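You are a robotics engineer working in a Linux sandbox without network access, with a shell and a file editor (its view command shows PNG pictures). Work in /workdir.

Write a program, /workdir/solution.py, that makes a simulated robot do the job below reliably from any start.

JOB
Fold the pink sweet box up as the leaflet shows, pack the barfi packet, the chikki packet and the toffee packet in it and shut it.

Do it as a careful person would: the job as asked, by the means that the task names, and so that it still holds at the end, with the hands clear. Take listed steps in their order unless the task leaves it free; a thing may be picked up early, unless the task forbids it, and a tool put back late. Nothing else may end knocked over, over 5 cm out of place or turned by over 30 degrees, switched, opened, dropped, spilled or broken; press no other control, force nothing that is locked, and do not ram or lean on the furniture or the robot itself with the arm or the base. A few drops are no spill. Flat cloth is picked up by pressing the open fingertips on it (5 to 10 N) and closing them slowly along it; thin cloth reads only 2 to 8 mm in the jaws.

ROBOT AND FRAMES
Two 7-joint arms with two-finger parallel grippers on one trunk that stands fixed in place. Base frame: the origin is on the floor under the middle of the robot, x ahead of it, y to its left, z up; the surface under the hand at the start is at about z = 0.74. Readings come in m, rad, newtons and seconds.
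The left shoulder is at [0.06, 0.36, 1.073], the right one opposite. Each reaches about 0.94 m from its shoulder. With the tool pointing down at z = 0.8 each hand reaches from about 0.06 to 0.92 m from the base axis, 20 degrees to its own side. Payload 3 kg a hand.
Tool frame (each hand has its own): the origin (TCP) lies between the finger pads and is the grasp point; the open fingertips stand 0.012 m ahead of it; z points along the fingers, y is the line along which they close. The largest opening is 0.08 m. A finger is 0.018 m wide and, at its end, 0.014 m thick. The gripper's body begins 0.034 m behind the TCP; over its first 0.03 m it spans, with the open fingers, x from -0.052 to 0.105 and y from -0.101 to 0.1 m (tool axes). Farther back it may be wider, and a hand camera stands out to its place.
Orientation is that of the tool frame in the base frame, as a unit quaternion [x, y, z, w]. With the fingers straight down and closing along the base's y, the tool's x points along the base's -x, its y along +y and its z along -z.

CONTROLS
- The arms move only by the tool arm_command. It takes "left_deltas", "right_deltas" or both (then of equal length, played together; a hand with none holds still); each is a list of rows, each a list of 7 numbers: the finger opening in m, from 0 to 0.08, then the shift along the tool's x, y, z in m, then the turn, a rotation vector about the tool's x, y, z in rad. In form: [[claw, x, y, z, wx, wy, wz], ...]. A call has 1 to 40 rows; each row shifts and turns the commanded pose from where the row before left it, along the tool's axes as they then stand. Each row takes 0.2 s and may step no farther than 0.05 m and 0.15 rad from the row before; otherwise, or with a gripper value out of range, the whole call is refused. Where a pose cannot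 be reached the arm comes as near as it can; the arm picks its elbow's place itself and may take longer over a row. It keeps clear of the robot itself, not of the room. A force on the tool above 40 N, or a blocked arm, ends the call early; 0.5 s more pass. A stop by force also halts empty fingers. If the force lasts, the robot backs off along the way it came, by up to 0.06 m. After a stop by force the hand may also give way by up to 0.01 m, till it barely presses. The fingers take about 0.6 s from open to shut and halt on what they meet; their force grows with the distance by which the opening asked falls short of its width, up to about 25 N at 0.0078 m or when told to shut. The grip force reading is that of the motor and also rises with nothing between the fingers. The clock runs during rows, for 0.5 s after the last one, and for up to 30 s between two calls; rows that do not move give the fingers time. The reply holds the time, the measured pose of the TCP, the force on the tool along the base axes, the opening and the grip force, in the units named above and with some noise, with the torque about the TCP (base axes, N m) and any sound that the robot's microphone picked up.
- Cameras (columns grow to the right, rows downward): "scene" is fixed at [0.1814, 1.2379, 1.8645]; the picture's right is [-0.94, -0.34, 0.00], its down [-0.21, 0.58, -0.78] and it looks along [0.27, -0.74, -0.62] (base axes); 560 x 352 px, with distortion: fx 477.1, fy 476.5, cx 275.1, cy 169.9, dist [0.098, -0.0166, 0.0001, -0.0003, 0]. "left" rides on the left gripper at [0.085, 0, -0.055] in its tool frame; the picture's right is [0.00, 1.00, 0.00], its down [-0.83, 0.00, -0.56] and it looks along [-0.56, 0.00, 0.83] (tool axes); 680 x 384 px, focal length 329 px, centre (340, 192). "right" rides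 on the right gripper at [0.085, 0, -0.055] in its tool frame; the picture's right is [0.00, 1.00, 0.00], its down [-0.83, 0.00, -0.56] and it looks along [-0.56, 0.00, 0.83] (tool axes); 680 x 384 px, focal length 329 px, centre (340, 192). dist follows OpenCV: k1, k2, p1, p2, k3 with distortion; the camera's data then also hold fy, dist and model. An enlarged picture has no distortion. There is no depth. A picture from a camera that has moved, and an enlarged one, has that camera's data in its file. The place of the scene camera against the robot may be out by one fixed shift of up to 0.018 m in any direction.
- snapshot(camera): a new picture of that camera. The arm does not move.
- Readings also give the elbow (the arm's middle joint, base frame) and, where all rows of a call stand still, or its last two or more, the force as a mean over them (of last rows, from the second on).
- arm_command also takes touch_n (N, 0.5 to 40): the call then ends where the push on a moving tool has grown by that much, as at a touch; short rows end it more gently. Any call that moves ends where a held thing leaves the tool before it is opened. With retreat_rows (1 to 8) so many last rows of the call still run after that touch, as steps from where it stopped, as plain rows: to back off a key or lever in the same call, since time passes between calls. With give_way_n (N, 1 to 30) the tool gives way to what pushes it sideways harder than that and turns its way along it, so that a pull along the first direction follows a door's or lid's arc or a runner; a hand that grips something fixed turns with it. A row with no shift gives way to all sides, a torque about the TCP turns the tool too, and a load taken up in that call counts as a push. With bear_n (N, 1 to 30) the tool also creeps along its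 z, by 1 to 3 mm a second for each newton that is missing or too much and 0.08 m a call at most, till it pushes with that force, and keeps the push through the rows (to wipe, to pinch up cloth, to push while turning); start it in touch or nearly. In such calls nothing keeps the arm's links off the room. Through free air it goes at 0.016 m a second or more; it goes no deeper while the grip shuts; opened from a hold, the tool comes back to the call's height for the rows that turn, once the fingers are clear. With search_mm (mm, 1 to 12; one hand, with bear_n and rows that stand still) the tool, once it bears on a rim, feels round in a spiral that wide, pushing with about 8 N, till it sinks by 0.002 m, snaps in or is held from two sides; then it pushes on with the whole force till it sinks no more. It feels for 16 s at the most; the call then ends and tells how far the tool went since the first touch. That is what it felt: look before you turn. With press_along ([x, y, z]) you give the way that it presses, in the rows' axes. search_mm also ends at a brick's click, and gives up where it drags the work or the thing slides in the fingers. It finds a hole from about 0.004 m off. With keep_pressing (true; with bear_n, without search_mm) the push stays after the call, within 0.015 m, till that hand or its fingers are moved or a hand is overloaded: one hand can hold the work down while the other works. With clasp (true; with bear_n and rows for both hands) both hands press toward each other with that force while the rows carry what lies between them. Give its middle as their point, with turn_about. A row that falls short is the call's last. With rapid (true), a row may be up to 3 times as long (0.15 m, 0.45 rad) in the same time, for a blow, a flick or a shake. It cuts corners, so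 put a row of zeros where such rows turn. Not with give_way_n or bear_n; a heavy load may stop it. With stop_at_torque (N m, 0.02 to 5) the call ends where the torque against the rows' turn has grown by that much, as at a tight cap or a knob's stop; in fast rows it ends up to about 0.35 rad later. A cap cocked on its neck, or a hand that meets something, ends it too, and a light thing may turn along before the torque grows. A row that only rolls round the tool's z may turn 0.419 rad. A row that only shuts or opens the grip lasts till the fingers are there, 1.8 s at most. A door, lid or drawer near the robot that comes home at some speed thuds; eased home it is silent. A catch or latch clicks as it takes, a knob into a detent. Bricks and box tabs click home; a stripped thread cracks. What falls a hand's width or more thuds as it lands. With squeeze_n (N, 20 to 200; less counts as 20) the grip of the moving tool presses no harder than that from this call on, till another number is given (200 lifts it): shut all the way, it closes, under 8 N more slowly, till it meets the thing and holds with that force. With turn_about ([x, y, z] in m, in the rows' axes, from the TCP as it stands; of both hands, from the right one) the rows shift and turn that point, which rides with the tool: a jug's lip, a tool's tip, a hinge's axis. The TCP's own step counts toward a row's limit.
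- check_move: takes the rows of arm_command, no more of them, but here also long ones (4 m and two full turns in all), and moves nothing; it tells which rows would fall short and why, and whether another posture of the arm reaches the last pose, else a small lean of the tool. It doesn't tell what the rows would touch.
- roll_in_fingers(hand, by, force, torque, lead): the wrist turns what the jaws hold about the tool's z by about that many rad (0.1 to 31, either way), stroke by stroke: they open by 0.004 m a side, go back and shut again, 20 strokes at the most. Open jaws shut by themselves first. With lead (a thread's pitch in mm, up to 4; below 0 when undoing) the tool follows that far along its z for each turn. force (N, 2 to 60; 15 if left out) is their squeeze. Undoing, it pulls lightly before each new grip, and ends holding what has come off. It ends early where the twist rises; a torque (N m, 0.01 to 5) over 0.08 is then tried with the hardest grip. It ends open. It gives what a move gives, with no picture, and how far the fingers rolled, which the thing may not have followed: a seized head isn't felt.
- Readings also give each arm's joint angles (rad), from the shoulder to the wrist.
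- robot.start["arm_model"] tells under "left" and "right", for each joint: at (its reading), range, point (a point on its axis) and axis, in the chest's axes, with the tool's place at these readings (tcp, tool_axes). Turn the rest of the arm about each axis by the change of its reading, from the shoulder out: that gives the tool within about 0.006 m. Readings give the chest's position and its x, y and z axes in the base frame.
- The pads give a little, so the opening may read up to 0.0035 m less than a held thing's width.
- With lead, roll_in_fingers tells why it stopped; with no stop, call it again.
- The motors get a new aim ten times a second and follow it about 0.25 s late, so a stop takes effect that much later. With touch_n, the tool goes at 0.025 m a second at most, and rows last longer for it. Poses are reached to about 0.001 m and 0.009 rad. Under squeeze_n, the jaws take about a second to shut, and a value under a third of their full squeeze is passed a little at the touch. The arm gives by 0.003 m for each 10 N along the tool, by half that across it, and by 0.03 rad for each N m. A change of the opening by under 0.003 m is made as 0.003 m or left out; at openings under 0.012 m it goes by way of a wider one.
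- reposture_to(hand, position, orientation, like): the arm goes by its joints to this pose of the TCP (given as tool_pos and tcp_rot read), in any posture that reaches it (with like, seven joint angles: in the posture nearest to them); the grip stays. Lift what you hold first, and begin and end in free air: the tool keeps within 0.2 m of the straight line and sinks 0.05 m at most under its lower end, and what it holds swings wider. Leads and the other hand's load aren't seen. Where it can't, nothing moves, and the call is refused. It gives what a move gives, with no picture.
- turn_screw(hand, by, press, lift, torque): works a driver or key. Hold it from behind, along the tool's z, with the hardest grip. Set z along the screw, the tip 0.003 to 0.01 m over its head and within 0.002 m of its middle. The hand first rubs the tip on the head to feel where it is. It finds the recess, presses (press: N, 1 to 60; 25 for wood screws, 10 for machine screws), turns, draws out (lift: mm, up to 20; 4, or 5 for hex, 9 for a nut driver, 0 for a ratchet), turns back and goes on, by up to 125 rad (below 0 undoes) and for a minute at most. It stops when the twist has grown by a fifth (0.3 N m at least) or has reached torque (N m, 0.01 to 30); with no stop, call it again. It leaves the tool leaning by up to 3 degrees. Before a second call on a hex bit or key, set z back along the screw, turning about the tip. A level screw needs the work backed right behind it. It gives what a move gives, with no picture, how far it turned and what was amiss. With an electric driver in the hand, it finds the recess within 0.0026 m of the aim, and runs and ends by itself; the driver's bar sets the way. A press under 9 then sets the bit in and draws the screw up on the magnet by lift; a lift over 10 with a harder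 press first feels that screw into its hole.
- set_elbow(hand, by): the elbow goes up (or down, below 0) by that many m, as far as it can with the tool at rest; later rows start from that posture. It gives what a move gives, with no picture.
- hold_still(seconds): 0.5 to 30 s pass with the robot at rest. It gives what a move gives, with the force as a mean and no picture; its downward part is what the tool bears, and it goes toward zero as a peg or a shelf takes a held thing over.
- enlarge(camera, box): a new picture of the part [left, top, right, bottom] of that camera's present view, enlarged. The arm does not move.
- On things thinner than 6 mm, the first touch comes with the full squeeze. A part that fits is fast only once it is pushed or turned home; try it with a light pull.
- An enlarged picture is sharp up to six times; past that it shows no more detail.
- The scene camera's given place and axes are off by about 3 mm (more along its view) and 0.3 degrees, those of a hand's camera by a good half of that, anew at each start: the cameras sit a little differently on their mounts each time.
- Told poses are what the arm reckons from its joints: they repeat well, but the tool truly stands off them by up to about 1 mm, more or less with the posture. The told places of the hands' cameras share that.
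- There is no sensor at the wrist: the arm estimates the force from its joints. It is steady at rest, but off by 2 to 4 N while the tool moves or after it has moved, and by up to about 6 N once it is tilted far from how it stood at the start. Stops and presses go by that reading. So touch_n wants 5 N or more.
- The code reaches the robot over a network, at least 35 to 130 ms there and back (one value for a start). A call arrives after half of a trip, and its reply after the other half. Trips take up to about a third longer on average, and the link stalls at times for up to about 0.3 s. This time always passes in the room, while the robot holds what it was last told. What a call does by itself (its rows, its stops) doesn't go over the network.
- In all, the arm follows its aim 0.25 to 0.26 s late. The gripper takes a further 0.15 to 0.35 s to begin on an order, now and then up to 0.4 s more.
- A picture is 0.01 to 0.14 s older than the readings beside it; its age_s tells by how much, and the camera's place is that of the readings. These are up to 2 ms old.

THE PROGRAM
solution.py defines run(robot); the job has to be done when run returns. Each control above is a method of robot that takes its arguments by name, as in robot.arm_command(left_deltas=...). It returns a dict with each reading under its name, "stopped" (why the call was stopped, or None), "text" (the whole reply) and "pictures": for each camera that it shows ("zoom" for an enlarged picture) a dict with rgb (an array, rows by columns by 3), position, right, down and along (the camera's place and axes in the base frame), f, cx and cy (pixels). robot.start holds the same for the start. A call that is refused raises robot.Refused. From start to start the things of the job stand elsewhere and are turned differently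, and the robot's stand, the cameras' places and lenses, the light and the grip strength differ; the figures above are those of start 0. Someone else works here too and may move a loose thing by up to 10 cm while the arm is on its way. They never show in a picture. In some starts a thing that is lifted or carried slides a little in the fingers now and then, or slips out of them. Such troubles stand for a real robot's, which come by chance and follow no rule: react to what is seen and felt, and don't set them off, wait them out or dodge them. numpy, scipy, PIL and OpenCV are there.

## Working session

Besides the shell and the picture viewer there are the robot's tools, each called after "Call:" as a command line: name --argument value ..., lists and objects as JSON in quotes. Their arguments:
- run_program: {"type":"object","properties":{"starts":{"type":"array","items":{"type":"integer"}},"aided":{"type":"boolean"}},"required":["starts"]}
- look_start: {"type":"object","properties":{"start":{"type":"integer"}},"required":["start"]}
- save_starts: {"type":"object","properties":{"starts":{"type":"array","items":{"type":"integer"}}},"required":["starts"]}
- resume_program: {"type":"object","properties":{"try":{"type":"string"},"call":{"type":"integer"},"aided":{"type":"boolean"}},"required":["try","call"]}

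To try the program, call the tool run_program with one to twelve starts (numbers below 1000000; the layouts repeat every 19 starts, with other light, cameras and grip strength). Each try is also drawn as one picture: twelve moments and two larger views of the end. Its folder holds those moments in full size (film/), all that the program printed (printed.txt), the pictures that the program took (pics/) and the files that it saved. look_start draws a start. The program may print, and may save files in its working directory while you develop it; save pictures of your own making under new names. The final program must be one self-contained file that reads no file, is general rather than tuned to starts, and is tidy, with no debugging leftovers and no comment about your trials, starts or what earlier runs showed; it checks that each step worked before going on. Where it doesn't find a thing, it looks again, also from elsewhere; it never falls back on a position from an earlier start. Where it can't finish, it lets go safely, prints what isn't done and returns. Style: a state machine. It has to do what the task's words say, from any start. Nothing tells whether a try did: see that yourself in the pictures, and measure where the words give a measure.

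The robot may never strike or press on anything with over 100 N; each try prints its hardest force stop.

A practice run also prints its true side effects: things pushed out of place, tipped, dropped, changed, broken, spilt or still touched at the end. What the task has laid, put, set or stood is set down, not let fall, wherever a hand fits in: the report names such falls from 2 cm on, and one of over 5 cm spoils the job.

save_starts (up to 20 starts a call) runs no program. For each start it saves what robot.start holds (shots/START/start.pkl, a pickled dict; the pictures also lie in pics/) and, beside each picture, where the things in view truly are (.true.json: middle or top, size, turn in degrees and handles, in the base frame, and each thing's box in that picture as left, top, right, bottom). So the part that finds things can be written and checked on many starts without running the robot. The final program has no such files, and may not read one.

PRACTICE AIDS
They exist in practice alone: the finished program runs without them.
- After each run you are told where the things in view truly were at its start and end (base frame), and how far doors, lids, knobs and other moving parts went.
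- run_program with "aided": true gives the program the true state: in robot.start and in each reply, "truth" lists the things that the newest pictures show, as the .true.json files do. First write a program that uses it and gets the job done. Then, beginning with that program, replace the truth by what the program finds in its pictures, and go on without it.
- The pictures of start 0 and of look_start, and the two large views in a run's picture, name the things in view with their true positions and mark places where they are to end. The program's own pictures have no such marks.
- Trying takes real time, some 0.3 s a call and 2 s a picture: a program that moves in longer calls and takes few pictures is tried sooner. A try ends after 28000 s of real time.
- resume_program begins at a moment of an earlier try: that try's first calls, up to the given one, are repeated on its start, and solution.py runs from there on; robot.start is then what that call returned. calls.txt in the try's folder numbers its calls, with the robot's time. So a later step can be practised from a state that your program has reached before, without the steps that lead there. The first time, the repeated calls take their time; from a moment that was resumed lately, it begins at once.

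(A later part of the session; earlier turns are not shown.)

```bash
cd /workdir && cat src/c_vision.py
```

```text
# ---------------------------------------------------------------- vision

class Picture:
    """A hand camera's picture; mount is the camera's offset (mm) and turn on its bracket."""

    def __init__(self, data, mount=np.zeros(6), hands=()):
        self.rgb = cv2.GaussianBlur(data["rgb"].astype(np.float32), (0, 0), 0.7)
        self.size = vec(*self.rgb.shape[1::-1])
        self.focal, self.centre = data["f"], vec(data["cx"], data["cy"]) - 0.5
        self.told = (1000 * np.array(data["position"]),
                     np.array([data["right"], data["down"], data["along"]]))
        self.hands = hands
        self.remount(mount)
        r, g, b = cv2.split(self.rgb)
        light, magenta = r + g + b + 30, np.minimum(r + b - 2 * g, r - g)
        self.layers = np.dstack([light, magenta, np.clip((magenta / light - 0.025) / 0.04, 0, 1)])

    def remount(self, mount):
        position, axes = self.told
        self.position, self.axes = position + mount[:3] @ axes, turn(mount[3:]) @ axes

    def project(self, points):
        q = (points - self.position) @ self.axes.T
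        return self.centre + self.focal * q[..., :2] / np.maximum(q[..., 2:], 1)

    def on_level(self, pixels, z):
        """Where the rays through these pixels meet a level plane."""
        rays = np.insert((pixels - self.centre) / self.focal, 2, 1, axis=-1) @ self.axes
        return self.position + rays * (z - self.position[2]) / np.minimum(rays[..., 2:], -1e-3)

    def shows(self, points, margin=4):
        """Which points lie within the picture and are not hidden by a hand."""
        pixels = self.project(points)
        seen = ((pixels > margin) & (pixels < self.size - margin)).all(-1)
        for tcp, R, blocks in self.hands:
            start = (self.position - tcp) @ R
            rays = (points - self.position) @ R + 1e-9
            for block in blocks:
                a, b = (block[:, 0] - start) / rays, (block[:, 1] - start) / rays
                enter, leave = np.minimum(a, b).max(-1), np.maximum(a, b).min(-1)
                seen &= ~((enter < leave) & (enter > 0) & (enter < 1))
        return seen

    def sample(self, pixels, image=None):
        xy = pixels.reshape(-1, pixels.shape[-2], 2).astype(np.float32)
        image = self.layers if image is None else image
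        values = cv2.remap(image, xy, None, cv2.INTER_LINEAR, borderMode=cv2.BORDER_REPLICATE)
        return values.reshape(pixels.shape[:-1] + image.shape[2:])

    def card_edges(self, pixels, normals, reach):
        """Along each normal: how far off the clearest edge of pink card is, and how clear."""
        steps = np.arange(-reach - 2.5, reach + 2.6, 0.5)
        light, magenta, pink = np.moveaxis(
            self.sample(pixels[:, None] + normals[:, None] * steps[:, None]), -1, 0)
        inside, outside = slice(2, -6), slice(6, -2)
        total = light[:, inside] + light[:, outside]
        hue = (magenta[:, inside] - magenta[:, outside]) / total / 0.025
        shade = np.abs(light[:, inside] - light[:, outside]) / total / 0.12
        return best_peaks(np.maximum(hue, shade) * pink[:, :-8], steps[4:-4], reach)


def best_peaks(response, steps, reach):
    """In each row the place and height of the best peak, near ones being preferred."""
    before, middle, after = response[:, :-2], response[:, 1:-1], response[:, 2:]
    worth = np.tanh(middle) * (1 - 0.4 * np.abs(steps[1:-1]) / reach)
    worth[(middle < before) | (middle < after)] = 0
    best = np.arange(len(worth)), worth.argmax(1)
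    bend = np.maximum(2 * middle[best] - before[best] - after[best], 1e-6)
    fine = np.clip((after[best] - before[best]) / bend / 2, -0.5, 0.5)
    return steps[1:-1][best[1]] + fine / 2, np.minimum(middle[best], 1) * (worth[best] > 0)


def least_squares_step(pixels_at, x, normals, offsets, weights, prior, spread):
    """One Gauss-Newton step that moves outline pixels along their normals onto found edges."""
    here = pixels_at(x)
    J = np.array([((pixels_at(x + 0.01 * e) - here) * normals).sum(1) / 0.01
                  for e in np.eye(len(x))]).T
    A = (J.T * weights) @ J + np.diag(spread ** -2.0)
    return x + np.linalg.solve(A, (J.T * weights) @ offsets + (prior - x) / spread ** 2)


class Card:
    """Points on the outlines and faces of the panels, to compare a box with a picture."""

    GRID_ZERO = vec(130, 250)

    def __init__(self):
        edges, faces = [], []
        self.masks = np.zeros((len(PANELS), 500, 430), np.uint8)
        for i, (_, point, axis, outline) in enumerate(PANELS.values()):
            corners = np.array(outline, float)
            cv2.fillPoly(self.masks[i], [np.round(corners + self.GRID_ZERO).astype(np.int32)], 1)
            way = np.sign(cv2.contourArea(corners.astype(np.float32), True))
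            for a, b in zip(corners, np.roll(corners, -1, 0)):
                length = np.linalg.norm(b - a)
                along, count = (b - a) / length, max(1, round(length / 6))
                for p in a + np.outer(np.arange(count) + 0.5, b - a) / count:
                    edges.append((i, *p, 0, way * along[1], -way * along[0], 0, self.crease(i, p)))
            core = cv2.erode(self.masks[i], np.ones((9, 9), np.uint8))[::12, ::12]
            faces += [(i, *(p * 12 - self.GRID_ZERO), 0) for p in np.argwhere(core)[:, ::-1]]
        edges, faces = np.array(edges), np.array(faces)
        self.edge_panel, self.edge_point = edges[:, 0].astype(int), edges[:, 1:4]
        self.edge_out, self.edge_crease = edges[:, 4:7], edges[:, 7].astype(int)
        self.face_panel, self.face_point = faces[:, 0].astype(int), faces[:, 1:]

    @staticmethod
    def crease(panel, p):
        """Number of the panel whose hinge runs through this outline point; 0 on a cut edge."""
        for k, (name, (parent, _, _, outline)) in enumerate(PANELS.items()):
            if parent and list(PANELS)[panel] in (name, parent):
                other = outline if k != panel else PANELS[parent][3]
                if cv2.pointPolygonTest(np.float32(other), tuple(p), True) > -0.6:
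                    return k
        return 0

    @staticmethod
    def place(frames, panel, points):
        return np.einsum("nij,nj->ni", frames[0][panel], points) + frames[1][panel]

    def visible(self, frames, picture, panel, points):
        """The points on the face that is turned to the camera, and which of them it sees."""
        R, t = frames
        eye = np.einsum("kji,kj->ki", R, picture.position - t)
        points = points + np.outer(np.sign(eye[panel, 2]) * HALF_CARD, Z)
        world = self.place(frames, panel, points)
        local = (world - t[:, None]) @ R
        face = (np.sign(eye[:, 2]) * HALF_CARD)[:, None]
        share = (face - local[..., 2]) / (eye[:, 2:] - local[..., 2] + 1e-9)
        hit = local[..., :2] + share[..., None] * (eye[:, None, :2] - local[..., :2])
        cell = np.clip(np.round(hit + self.GRID_ZERO), 0, (429, 499)).astype(int)
        covered = self.masks[np.arange(len(R))[:, None], cell[..., 1], cell[..., 0]] > 0
        return points, ~(covered & (share > 0.003) & (share < 1)).any(0) & picture.shows(world)

    def outline(self, box, picture):
        """The visible outline: panels, points on them, pixels, outward normals and weights."""
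        frames, panel = box.frames(), self.edge_panel
        bend = np.abs([0, *box.angles.values()])[self.edge_crease]
        mitred = self.edge_point + self.edge_out * HALF_CARD * sin(bend)[:, None]
        points, seen = self.visible(frames, picture, panel, mitred)
        pixels, inward, along = (picture.project(self.place(frames, panel, points + step))
                                 for step in (0, -self.edge_out, np.cross(Z, self.edge_out)))
        normals = (along - pixels)[:, ::-1] * (1, -1)
        length = np.linalg.norm(normals, axis=1) + 1e-9
        depth = ((pixels - inward) * normals).sum(1) / length
        normals *= (np.sign(depth) / length)[:, None]
        weights = np.where(self.edge_crease, 0.4, 1) * np.minimum(length, 1)
        keep = seen & (np.abs(depth) > 0.12) & ((bend > 35) | (self.edge_crease == 0))
        return panel[keep], points[keep], pixels[keep], normals[keep], weights[keep]

    def faces(self, box, picture):
        frames = box.frames()
        points, seen = self.visible(frames, picture, self.face_panel, self.face_point)
        return self.place(frames, self.face_panel, points)[seen]

    def evidence(self, box, picture):
        """How much of the picture speaks for this box, and the share of its outline found."""
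        _, _, pixels, normals, weights = self.outline(box, picture)
        faces = self.faces(box, picture)
        if len(pixels) < 10 or len(faces) < 10:
            return 0.0, 0.0
        found = picture.card_edges(pixels, normals, 1.5)[1] @ weights
        not_pink = (1 - picture.sample(picture.project(faces))[:, 2]).sum()
        return found - 0.3 * weights.sum() - 0.7 * not_pink, found / weights.sum()

    def edge_offsets(self, box, picture, reach):
        panel, points, pixels, normals, weights = self.outline(box, picture)
        if len(pixels) < 10:
            return panel, points, normals, 0 * weights, 0 * weights
        offsets, clear = picture.card_edges(pixels, normals, reach)
        return panel, points, normals, offsets, 0.5 * weights * clear ** 2 / (1 + (3 * offsets / reach) ** 2)

    def refine(self, box, picture, loose, reaches=(8, 6, 4, 3, 2, 2)):
        """Fit the box's place, and its creases within their spreads, to the picture's edges."""
        def build(x):
            return box.placed(*x[:3]).folded(dict(zip(loose, x[3:])))

        x = prior = vec(*box.origin[:2], box.yaw, *(box.angles[name] for name in loose))
        for reach in reaches:
            panel, points, *found = self.edge_offsets(build(x), picture, reach)
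            x = least_squares_step(
                lambda y: picture.project(self.place(build(y).frames(), panel, points)),
                x, *found, prior, vec(10, 10, 5, *loose.values()))
        return build(x)

    def scan(self, box, picture, creases, low, high):
        """The common fold of these creases that suits the picture best."""
        return max((box.folded(dict.fromkeys(creases, a)) for a in np.arange(low, high + 1, 2.5)),
                   key=lambda b: self.evidence(b, picture)[0])

    def track(self, box, picture, creases, span):
        """Fit a box that stands about right; the creases named may be anywhere in the span."""
        loose = {name: 3 for name in HINGES if "wall" not in name}
        box = self.refine(box, picture, loose)
        for name in ("back", "lid", "front"):
            if abs(box.angles[name]) > 20 and name not in creases:
                box = self.scan(box, picture, [name], box.angles[name] - 20, box.angles[name] + 20)
        if creases:
            box = self.scan(box, picture, creases, *span)
        return self.refine(box, picture, loose, (6, 4, 3, 2, 2))

    def locate(self, box, picture, creases=(), span=None, shift=110, swing=32):
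        """The box as the picture shows it, moved or not, and the share of its outline found."""
        found = [self.track(box, picture, creases, span)]
        if self.evidence(found[0], picture)[1] < 0.7:
            found += [self.track(b, picture, creases, span) for b in self.search(box, picture, shift, swing)]
        best = max(found, key=lambda b: self.evidence(b, picture)[0])
        return best, self.evidence(best, picture)[1]

    def search(self, box, picture, shift, swing):
        """Places near the box's own at which its faces best cover what is pink."""
        faces = box.from_base(self.faces(box, picture))
        faces = faces[::max(1, len(faces) // 150)]
        if not len(faces):
            return []
        pink = cv2.GaussianBlur(picture.layers[..., 2], (0, 0), 3)
        pink[[0, -1]] = pink[:, [0, -1]] = 0.6
        steps = np.arange(-shift, shift + 1, 7.0)
        origins = box.origin + np.stack(np.meshgrid(steps, steps, 0), -1).reshape(-1, 3)
        ranked = []
        for yaw in box.yaw + np.arange(-swing, swing + 1, 4.0):
            points = origins[:, None] + faces @ turn(Z, yaw).T
            cover = picture.sample(picture.project(points), pink).mean(1)
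            ranked += [(cover[i], *origins[i, :2], yaw) for i in np.argsort(cover)[-12:]]
        places = []
        for _, *place in sorted(ranked, reverse=True):
            if len(places) < 6 and all(np.abs(np.subtract(place, p) * (1, 1, 2)).max() > 12 for p in places):
                places.append(place)
        return [box.placed(*place) for place in places]

    def calibrate(self, box, views):
        """From (side, picture) views of the flat blank: its place and both cameras' mounts."""
        def build(x):
            mounts = {LEFT: x[4:10], RIGHT: x[10:]}
            for side, picture in views:
                picture.remount(mounts[side])
            return Box(x[:3], x[3], box.angles), mounts

        def pixels_at(x):
            frames = build(x)[0].frames()
            return np.vstack([picture.project(self.place(frames, *edges[:2]))
                              for (_, picture), edges in zip(views, found)])

        x = prior = vec(*box.origin, box.yaw, *np.zeros(12))
        spread = vec(20, 20, 4, 5, *2 * [1.2, 1.2, 1.8, 0.15, 0.15, 0.15])
        for reach in (8, 6, 4, 3, 2, 2):
            found = [self.edge_offsets(build(x)[0], picture, reach) for _, picture in views]
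            normals, offsets, weights = (np.concatenate([f[k] for f in found]) for k in (2, 3, 4))
            x = least_squares_step(pixels_at, x, normals, offsets, 0.1 * weights, prior, spread)
        return build(x)


def plan_grid(x0, x1, y0, y1, z, cell):
    return np.stack(np.meshgrid(np.arange(x0, x1, cell), np.arange(y0, y1, cell), z), -1)[:, :, 0]


def pink_middle(picture, z):
    """The middle of the largest pink patch on the table, or None."""
    grid = plan_grid(200, 1000, -500, 700, z, 4)
    pink = (picture.sample(picture.project(grid))[..., 2] > 0.7) & picture.shows(grid)
    count, labels, stats, _ = cv2.connectedComponentsWithStats(pink.astype(np.uint8))
    if count > 1 and stats[1:, cv2.CC_STAT_AREA].max() > 2000:
        return grid[labels == 1 + stats[1:, cv2.CC_STAT_AREA].argmax()].mean(0)
    return None


def leaflet_foot(picture, blank_faces, y0, y1):
    """The least x of the leaflet standing behind the blank, between y0 and y1."""
    x, _, z = blank_faces.mean(0)
    grid = plan_grid(x + 60, x + 600, y0 - 300, y1 + 100, z, 4)
    light, _, pink = np.moveaxis(picture.sample(picture.project(grid)), -1, 0)
    card_light = np.median(picture.sample(picture.project(blank_faces))[:, 0])
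    paper = ((light > 0.9 * card_light) & (pink < 0.7) & picture.shows(grid)).astype(np.uint8)
    paper = cv2.morphologyEx(paper, cv2.MORPH_OPEN, np.ones((3, 3)))
    paper = cv2.morphologyEx(paper, cv2.MORPH_CLOSE, np.ones((3, 3)))
    count, labels, stats, _ = cv2.connectedComponentsWithStats(paper)
    sheet = np.isin(labels, [k for k in range(1, count) if stats[k, cv2.CC_STAT_AREA] > 600])
    sheet &= (grid[..., 1] > y0) & (grid[..., 1] < y1)
    return grid[sheet][:, 0].min() if sheet.any() else np.inf


class Packet:
    """A flat packet with a coloured wrapper; a place is its top's middle and its yaw."""

    THICK, LABEL = 16.0, vec(0.93, 0.816, 0)

    def __init__(self, name, length, width, colour):
        self.name, self.length, self.width, self.colour = name, length, width, colour

    def wrapper(self, picture):
        """Per pixel: the wrapper's colour, from about 0 to 1, and how white it is."""
        light = picture.layers[..., 0]
        return np.dstack([self.colour(*cv2.split(picture.rgb), light) / light, picture.rgb.min(2) + 10])

    def guess(self, picture, middle, reach):
        """The place round this middle where a rim of the packet's size and colour lies."""
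        x, y, z = middle
        grid = plan_grid(x - reach, x + reach, y - reach, y + reach, z, 2)
        colour, light = np.moveaxis(picture.sample(picture.project(grid), self.wrapper(picture)), -1, 0)
        shown = picture.shows(grid)
        colour = np.float32(np.clip(colour, 0, 1) * shown)
        label = np.float32(np.clip(2 * light / np.median(light) - 2, 0, 1) * shown)
        offsets, best = plan_grid(-76, 77, -76, 77, 0, 2), (-np.inf, None)
        for yaw in range(0, 180, 5):
            beyond = (np.abs(offsets @ turn(Z, yaw))[..., :2] - (self.length / 2, self.width / 2)).max(-1)
            rim, around, inside = (np.float32(m) / m.sum() for m in (
                (beyond > -6) & (beyond < 2), (beyond > 8) & (beyond < 16), beyond < -6))
            coloured = cv2.filter2D(colour, -1, rim - around, borderType=cv2.BORDER_CONSTANT)
            labelled = cv2.filter2D(label, -1, inside - around, borderType=cv2.BORDER_CONSTANT)
            score = coloured * (1 + np.maximum(labelled, 0))
            if score.max() > best[0]:
                best = score.max(), vec(*grid.reshape(-1, 3)[score.argmax()], yaw)
        return best[1]

    def outline(self, place, picture):
        """Points of the silhouette and the label's border, their outward ways, which are which."""
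        eye = (picture.position - place[:3]) @ turn(Z, place[3])
        points, outward = [], []
        half = vec(self.length / 2, self.width / 2, 0)
        for out, along in ((U, V), (-U, V), (V, U), (-V, U)):
            low = -self.THICK * Z * ((eye - out * half) @ out > 0)
            for k in np.linspace(-0.8, 0.8, round(half @ along / 3)):
                p = (out + k * along) * half
                points += [p + low, p * self.LABEL]
                outward += [out, out]
        return np.array(points), np.array(outward), np.arange(len(points)) % 2 == 1

    def fit(self, picture, place):
        """The place fitted to the picture's edges, and the share of the outline found."""
        def world(x, local):
            return x[:3] + local @ turn(Z, x[3]).T

        image, x = self.wrapper(picture), place
        for reach in (16, 12, 9, 6, 4, 3, 2):
            points, outward, on_label = self.outline(x, picture)
            pixels, along = (picture.project(world(x, points + d)) for d in (0, np.cross(Z, outward)))
            normals = (along - pixels)[:, ::-1] * (-1, 1)
            normals /= np.linalg.norm(normals, axis=1, keepdims=True) + 1e-9
            steps = np.arange(-reach - 1, reach + 1.1, 0.5)
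            colour, light = np.moveaxis(
                picture.sample(pixels[:, None] + normals[:, None] * steps[:, None], image), -1, 0)
            darker = (light[:, :-2] - light[:, 2:]) / light.max(1, keepdims=True) / 0.12
            rim = np.clip(3 * np.roll(colour, -4, 1)[:, 1:-1] + 0.5, 0, 1)
            paler = (colour[:, :-2] - colour[:, 2:]) / 0.15 * np.clip(3 * colour[:, :-2] + 0.5, 0, 1)
            offsets, clear = best_peaks(np.where(on_label[:, None], darker * rim, paler), steps[1:-1], reach)
            shown = picture.shows(world(x, points))
            weights = shown * np.where(on_label, 1, 0.1) * clear ** 2 / (1 + (3 * offsets / reach) ** 2)
            x = least_squares_step(lambda y: picture.project(world(y, points)), x, normals, offsets,
                                   weights, place, vec(15, 15, 15, 8))
        return x, ((clear > 0.3) & shown).mean()


PACKETS = (
    Packet("barfi", 105, 54, lambda r, g, b, light: 7 * np.minimum(g - r, g - b) - 0.1 * light),
    Packet("chikki", 110, 46, lambda r, g, b, light: 4 * np.min([r - b, 3 * (r - g), 4 * (g - b)], 0) - light),
    Packet("toffee", 95, 50, lambda r, g, b, light: 7 * np.minimum(b - r, b - g)))
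```

```bash
cd /workdir && cat src/d_folds.py
```

```text
# ---------------------------------------------------------------- the folds
# Card springs back by about 60 degrees, so each crease is overfolded and held for a while.

def outer_edge(R, toward, opening):
    """The outer edge of the fingertip that lies toward this direction."""
    return vec(0, np.sign(toward @ R[:, 1]) * (opening / 2 + FINGER), 12)


def on_arc(hinge, outward, angle, radius, off=0.0):
    """A point of a panel that is folded up from the table; off is toward its outside."""
    return (vec(*hinge, HALF_CARD) + outward * (radius * cos(angle) + off * sin(angle))
            + Z * (radius * sin(angle) - off * cos(angle)))


def lift_edge(arms, side, hinge, outward, length, upright, newtons, opening, top, lean_rate):
    """Push a fingertip against a flat panel's free edge and take the edge up with it."""
    point, R = outer_edge(upright, -outward, opening), tilt(upright, -outward, 8)
    p = vec(*hinge, 0) + outward * (length + 6)
    arms.travel(side, pose(p + 90 * Z, R, opening, point), pose(p + 8 * Z, R, None, point), step=30)
    arms.move(side, pose(p - 2.4 * Z, R, None, point), step=3)
    p[2] = max(arms.where(side, point)[2] - 0.2, -0.7)
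    arms.move(side, pose(p, R, None, point))
    push = {"bear_n": newtons, "press_along": (R.T @ -outward).tolist()}
    arms.move(side, *7 * [pose(p, R, None, point)], **push)
    offset = arms.where(side, point) - on_arc(hinge, outward, 0, length)
    if offset @ outward > -8:
        arms.move(side, *[pose(on_arc(hinge, outward, a, length) + offset,
                               tilt(upright, -outward, 8 + lean_rate * a), None, point)
                          for a in range(4, top + 1, 4)], **push)
    arms.travel(side, pose(arms.where(side, point) + 30 * outward + 5 * Z, upright, None, point), step=10)


def push_front_over(arms, side):
    """Get a finger under the lifted front wall and push the wall well past upright."""
    hinge, R = (-HINGE_U, 50 * side), facing(90 * side)

    def at(angle, radius=59.4, shift=0):
        p = on_arc(hinge, -U, angle, radius, HALF_CARD)
        if angle < 90 and radius < 70:
            p = on_arc(hinge, -U, angle, 70.4, HALF_CARD) + U
            p[2] = max(2.5, p[2] - 10)
        return pose(p + shift, R, 80, outer_edge(R, U, 80))

    arms.travel(side, at(10, shift=90 * Z - 9 * U), at(10, shift=-9 * U), step=25)
    arms.move(side, *[at(a) for a in range(10, 143, 6)], step=8)
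    arms.wait(7)
    arms.move(side, at(127), at(107, 62), at(92, 67), at(80, 95), step=10)


def hook_back_up(arms):
    """With the front wall in the right hand: tip the blank and get the left jaws round the flap."""
    def hook(u, v, z, lean):
        return pose((u, v, z), turn(Z, 12) @ facing(180, 0, lean), 80, (9, 40, 0))

    def tipped(angle, slack):
        Q = turn(V, angle)
        p = vec(-HINGE_U + 348 * (1 - cos(angle)) - slack, 0, HALF_CARD + 348 * sin(angle))
        return pose(p + Q @ (-1, -62, 45), Q @ facing(-90, 0, -18))

    arms.travel(LEFT, hook(220, 230, 140, 40))
    arms.move(RIGHT, tipped(3, 3), tipped(8, 8), tipped(16, 8), tipped(24, 8), tipped(32, 8), step=15, swing=2.5)
    arms.travel(LEFT, hook(255, 150, 60, 40), hook(255, 110, 23, 40))
    arms.move(LEFT, hook(247, 77, 23, 40), step=6)
    if arms.width(RIGHT) < 1.5:
        raise Failed("the front wall slipped from the fingers")
    way_down = ((28, 34, 46), (22, 48, 58), (14, 60, 70), (6, 70, 80), (0, 70, 80))
    arms.move_both({LEFT: [hook(255 - a / 4, 77, z, lean) for a, z, lean in way_down],
                    RIGHT: [tipped(a, a / 4) for a, _, _ in way_down]}, step=12)


def swing_back_up(arms):
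    """With the flap in the left jaws and the floor held: swing the back wall upright."""
    def at(angle, shift=0):
        return pose(on_arc((HINGE_U, 77), U, angle, 201) + shift,
                    turn(Z, 12) @ facing(180, 0, max(70, 85 - angle / 4)), 80, (9, 40, 0))

    arms.move(LEFT, *[at(a) for a in range(28, 99, 10)], step=25)
    arms.wait(4)
    arms.move(LEFT, *[at(a) for a in range(88, 41, -10)], step=25)
    arms.move(LEFT, at(43, vec(0, 90, 10)), pose((130, 230, 270), facing(180, 0, 20)))


def push_back_over(arms):
    """Reach behind the half-raised lid and push the back wall well past upright."""
    def behind(p, azimuth=0, lean=0):
        return pose(p, facing(azimuth, lean), 0, (-9, 0, 12.6))

    def at(angle, radius):
        return behind(on_arc((HINGE_U, 15), U, angle, radius, HALF_CARD), 0, np.clip(angle / 4 - 10, 0, 20))

    swing = [at(a, 218) for a in range(41, 122, 8)]
    slide = [at(121 + 9 * k, 218 - 160 * k) for k in (0.25, 0.5, 0.75, 1)]
    arms.travel(LEFT, pose((130, 130, 290), facing(90), 0), behind((190, 60, 250), 30),
                behind((255, 15, 195)), behind((255, 15, 120)))
    arms.move(LEFT, *swing, step=25)
    arms.move(LEFT, *slide, step=15)
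    arms.move(LEFT, at(138, 58), at(145.5, 58), step=2)
    arms.wait(7)
    arms.move(LEFT, *slide[::-1], *swing[:3:-1], step=25)
    arms.move(LEFT, behind((130, 15, 275), 0, 8), behind((60, 200, 290), 60))


# ear angle: turn of the hand, its lean, height, radius, opening, outward lean, back wall's angle
BACK_EAR_PATH = np.array([
    [-5, 0, 42, 42, 40, 44, 0, 83], [15, 5, 38, 43, 40, 36, 0, 86], [30, 22, 29, 46, 39, 24, 0, 87],
    [45, 42, 21, 44, 39, 20, 0, 87], [60, 62, 15, 43, 39, 20, 0, 86], [90, 90, 8, 40, 40, 20, 6, 82],
    [120, 90, 4, 39, 41, 20, 12, 75], [150, 90, 3, 39, 42, 20, 12, 71]], float)


def fold_back_ear(arms, side):
    """Take the ear between the fingers, under the lid's wing, and turn it inward."""
    def at(angle, shift=0):
        swivel, lean, z, radius, opening, out, wall = (
            np.interp(angle, BACK_EAR_PATH[:, 0], column) for column in BACK_EAR_PATH.T[1:])
        R = tilt(facing(side * (90 + swivel)), vec(-sin(swivel), side * cos(swivel), 0), lean)
        R = tilt(R, side * V, out)
        ahead = radius * sin(angle) - HALF_CARD * cos(angle)
        p = vec(HINGE_U + ((z - HALF_CARD) * cos(wall) - ahead) / sin(wall),
                side * (EAR_V + radius * cos(angle) + HALF_CARD * sin(angle)), z)
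        rear = np.sign(vec(cos(swivel), side * sin(swivel), 0) @ R[:, 1])
        return pose(p + shift, R, opening, (-9 * np.clip((angle - swivel) / 10, 0, 1), rear * opening / 2, 12))

    R = facing(90 * side, 0, 42 * side)
    arms.travel(side, pose((42, 170 * side, 120), R, 80), pose((42, 162 * side, 46), R),
                pose((42, 130 * side, 42), R), step=25)
    arms.set_jaws(side, 44)
    for first, last in ((-5, 30), (30, 60), (60, 90), (90, 149)):
        arms.move(side, *[at(a) for a in np.linspace(first, last, 5)], step=8)
    arms.wait(6)
    arms.move(side, at(120), at(90), at(90, vec(-25, 0, 5)), at(90, vec(-30, 0, 60)), step=12)
    arms.move(side, pose((-60, 150 * side, 130), facing(90 * side)))


def fold_front_ear(arms, side, top=148):
    """Sweep the ear inward with one finger, then squeeze it toward the front wall."""
    R, z = facing(90 * side), 36

    def at(angle, shift=0):
        u = -HINGE_U + 39 * sin(angle) - HALF_CARD * cos(angle)
        u -= 30 + FINGER / 2 * (1 + np.clip(4 * cos(angle), -1, 1))
        v = EAR_V + 39 * cos(angle) + HALF_CARD * sin(angle) + 9 * min(4 * sin(angle), 1)
        return pose(vec(u, side * v, z) + shift, R, 60)

    gap = 2 * HALF_CARD + 39 * sin(top)
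    arms.travel(side, at(0, 80 * Z - 12 * U), at(0, -12 * U), step=30)
    arms.move(side, *[at(a) for a in range(0, 121, 10)], step=8)
    arms.move(side, pose((gap / 2 - 55.4, side * (EAR_V + 9 + 39 * cos(top)), z), R, gap), step=2)
    arms.wait(7)
    arms.move(side, pose((-45, 80 * side, z), R, 40), step=3)
    arms.move(side, pose((-45, 112 * side, z), R), step=8)
    arms.move(side, pose((-45, 112 * side, 100), R), pose((-45, 170 * side, 140), R), step=20)


def pull_back_upright(arms, side):
    """Draw the back wall forward by the lid's wing, so that its ears stand level."""
    R = facing(90 * side, 0, 12 * side)

    def at(u, v, z):
        return pose((u, side * v, z), R, 80, (0, 40 * np.sign(R[0, 1]), 12))

    arms.travel(side, at(60, 190, 170), at(125, 175, 125), at(125, 122, 125), step=30)
    arms.move(side, at(42, 122, 125), step=12)
    arms.move(side, at(85, 122, 125), at(85, 175, 130), step=15)


def wall_pose(side, v, z, lean, opening, finger, squeeze=False):
    """The hand across a side wall, placed by its inner finger's edge or its outer finger's pad."""
    R = tilt(facing(180), side * V, lean)
    point = (0, -side * (opening / 2 + FINGER) if finger == "inner" else side * opening / 2, 12)
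    return pose((-4, side * v, z), R, 0 if squeeze else opening, point)


def roll_side(arms, side):
    """Raise the side panel with the inner finger and roll it over the ears into the box."""
    lift_edge(arms, side, (0, 167 * side), side * V, 72.3, facing(180), 8, 65, 64, 0.35)
    arms.move(side, *[wall_pose(side, 250, z, 0, 65, "inner") for z in (30, 5)], step=10)
    arms.move(side, *[wall_pose(side, *row, 65, "inner") for row in ((238, 5, 0), (235, 15, 0), (231, 30, 4))],
              step=5)
    arms.move(side, *[wall_pose(side, *row, 65, "inner") for row in (
        (222, 52, 10), (208, 73, 17), (188, 92, 25), (160, 106, 33), (128, 112, 40), (98, 108, 45))], step=8)
    for rows in (((125, 43, 45, 65), (110, 45, 45, 65), (97, 47, 45, 65)),
                 ((97, 47, 36, 58), (97, 46, 27, 51), (97, 44, 18, 44), (97, 42, 9, 36), (97, 38, 0, 28))):
        arms.move(side, *[wall_pose(side, *row, "outer") for row in rows], step=8)
    arms.move(side, wall_pose(side, 95, 27.5, 0, 30, "outer"), step=3)
    for row in ((95, 27.5, 0, 19), (94.7, 30, 4, 10), (94.7, 27, 0, 10)):
        arms.move(side, wall_pose(side, *row, "outer", squeeze=True), step=3)
        arms.wait(0.5)
    arms.move(side, wall_pose(side, 100, 30, 0, 24, "outer"))
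    arms.wait(1)
    arms.rise(side, 110)


def seat_side(arms, side):
    """Press on the rolled wall's top till its tabs are home."""
    R = facing(180)
    arms.move(side, pose((-3, 88 * side, 110), R, 0))
    arms.move(side, pose((-3, 88 * side, 79), R), step=10)
    for z in range(74, 63, -2):
        arms.move(side, pose((-3, 88 * side, z), R), step=3)
        if arms.force(side)[2] > 17:
            break
    arms.move(side, pose((-3, 88 * side, 110), R), pose((-10, 180 * side, 150), R), step=25)


def fold_wing(arms, side, top=155):
    """With the hand on its side, sweep the upright lid's wing in and squeeze it to the lid."""
    R = facing(90 * side, 0, 80 * side)

    def at(angle, radius, opening, du=0, dv=0):
        p = (HINGE_U - radius * sin(angle) + HALF_CARD * cos(angle) + du,
             side * (83.6 + radius * cos(angle) + HALF_CARD * sin(angle) + dv), 133)
        return pose(p, R, opening, (0, -np.sign(R[0, 1]) * (opening / 2 + FINGER * (angle <= 90)), 12.6))

    for lean in (10, 35, 55, 70):
        arms.move(side, pose((40, 190 * side, 175), facing(90 * side, 0, lean * side), 60))
        arms.raise_elbow(side)
    arms.travel(side, at(0, 45, 60, 14, 40), at(0, 45, 60, 14), step=30)
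    arms.move(side, *[at(*row) for row in (
        (0, 45, 60), (15, 45, 60, -3), (30, 45, 60, -5), (45, 46, 60, -5), (60, 47, 60, -4), (75, 49, 60, -2),
        (90, 50, 60), (105, 38, 60), (120, 40, 60))], step=6)
    arms.move(side, at(130, 39, 52), at(140, 39, 40), at(148, 39, 29),
              at(top, 39, 2 * HALF_CARD + 39 * sin(top)), step=4)
    arms.wait(6)
    arms.move(side, at(140, 39, 40), at(120, 40, 60), at(95, 38, 60), at(95, 38, 60, 0, 70),
              pose((20, 190 * side, 175), facing(90 * side, 0, 40 * side)), step=20)


def on_lid(lid, radius):
    """A point on the lid of the finished tray; at 0 the lid stands upright, at 90 it is shut."""
    return vec(HINGE_U - radius * sin(lid), 0, RIM_Z + radius * cos(lid))


def fold_flap(arms):
    """Pinch the flap and keep it upright while the lid is laid back: that folds both creases."""
    def at(lid, lean=0, opening=None, lift=0):
        return pose(on_lid(lid, LID_LENGTH) + vec(-32 * sin(lean), 41, 32 * cos(lean) + lift),
                    facing(90, -lean), opening)

    lid, flap = arms.box.angles["lid"], arms.box.angles["flap"]
    arms.travel(LEFT, pose((20, 170, 270), facing(90), 50), at(lid, lift=62), step=30)
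    arms.move(LEFT, at(lid, (lid + flap) / 2), step=20)
    arms.set_jaws(LEFT, 0)
    if arms.width(LEFT) < 1.5:
        raise Failed("the flap is not between the fingers")
    arms.move(LEFT, *[at(a) for a in np.linspace(lid, -90, 10)[1:]], at(-100, 7), at(-108, 15), at(-108, 22),
              step=12)
    arms.wait(6)
    arms.move(LEFT, at(-100, 10), at(-90, 3), at(-80), at(-70), step=12)
    arms.set_jaws(LEFT, 40)
    arms.rise(LEFT, 230)


def flap_guide(lid, flap, lean, radius=None, shift=0):
    """The left jaws astride the flap's crease: one finger drives the lid, one curls the flap."""
    if radius is None and lid + lean < 0:
        radius = 47 / sin(lid + flap + lean)
    elif radius is None:
        radius = (50 * cos(lid + lean) - 2.5) / sin(flap)
    a = lid + flap
    p = on_lid(lid, LID_LENGTH) + min(radius, 49) * vec(-sin(a), 0, cos(a)) + HALF_CARD * vec(cos(a), 0, sin(a))
    p += vec(cos(lean), 0, -sin(lean)) * (25 + FINGER * np.clip((90 - lean - a) / 20, 0, 1))
    return pose(p + 30 * V + shift, facing(90, lean), 50, (0, 0, 12.6))


def lid_press(lid, inset, lean):
    """The left hand's rear finger on the lid, this far in from the flap's crease."""
    p = on_lid(lid, LID_LENGTH - inset) + HALF_CARD * vec(cos(lid), 0, sin(lid))
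    return pose(p + vec(-25 * cos(lean), 30, 25 * sin(lean)), facing(90, lean), 50, (0, 0, 12.6))


def catch_lid(arms):
    """Bring the laid-back lid forward, with its flap curled, till the wings are over the tray."""
    lid, flap = arms.box.angles["lid"], arms.box.angles["flap"]
    arms.travel(LEFT, pose((130, 150, 260), facing(90), 50), flap_guide(lid, flap, 0, 46, 10 * U + 60 * Z),
                flap_guide(lid, flap, 0, 46, 10 * U))
    arms.move(LEFT, flap_guide(lid, flap, 0, 46), flap_guide(-52, 85, 10, 47), flap_guide(-45, 100, 18, 47),
              flap_guide(-35, 112, 25), flap_guide(-28, 115, 24), step=8)


def tuck_lid(arms):
    """Lower the lid till the flap is behind the front wall, then press it shut."""
    arms.move(LEFT, *[flap_guide(*row) for row in (
        (-15, 116, 21), (0, 117, 18), (10, 118, 14), (20, 119, 10), (30, 120, 3), (40, 120, -4),
        (46, 121, -9), (52, 121, -14), (56, 119, -17), (60, 115, -20))], step=6)
    arms.move(LEFT, *[lid_press(*row) for row in (
        (62, 30, -12), (66, 26, -5), (72, 25, 0), (78, 25, 0), (84, 25, 0), (88, 25, 0), (92, 25, 0))], step=3)
    arms.wait(6)
    arms.nudge(LEFT, 15 * Z)
    arms.rise(LEFT, 200)
```

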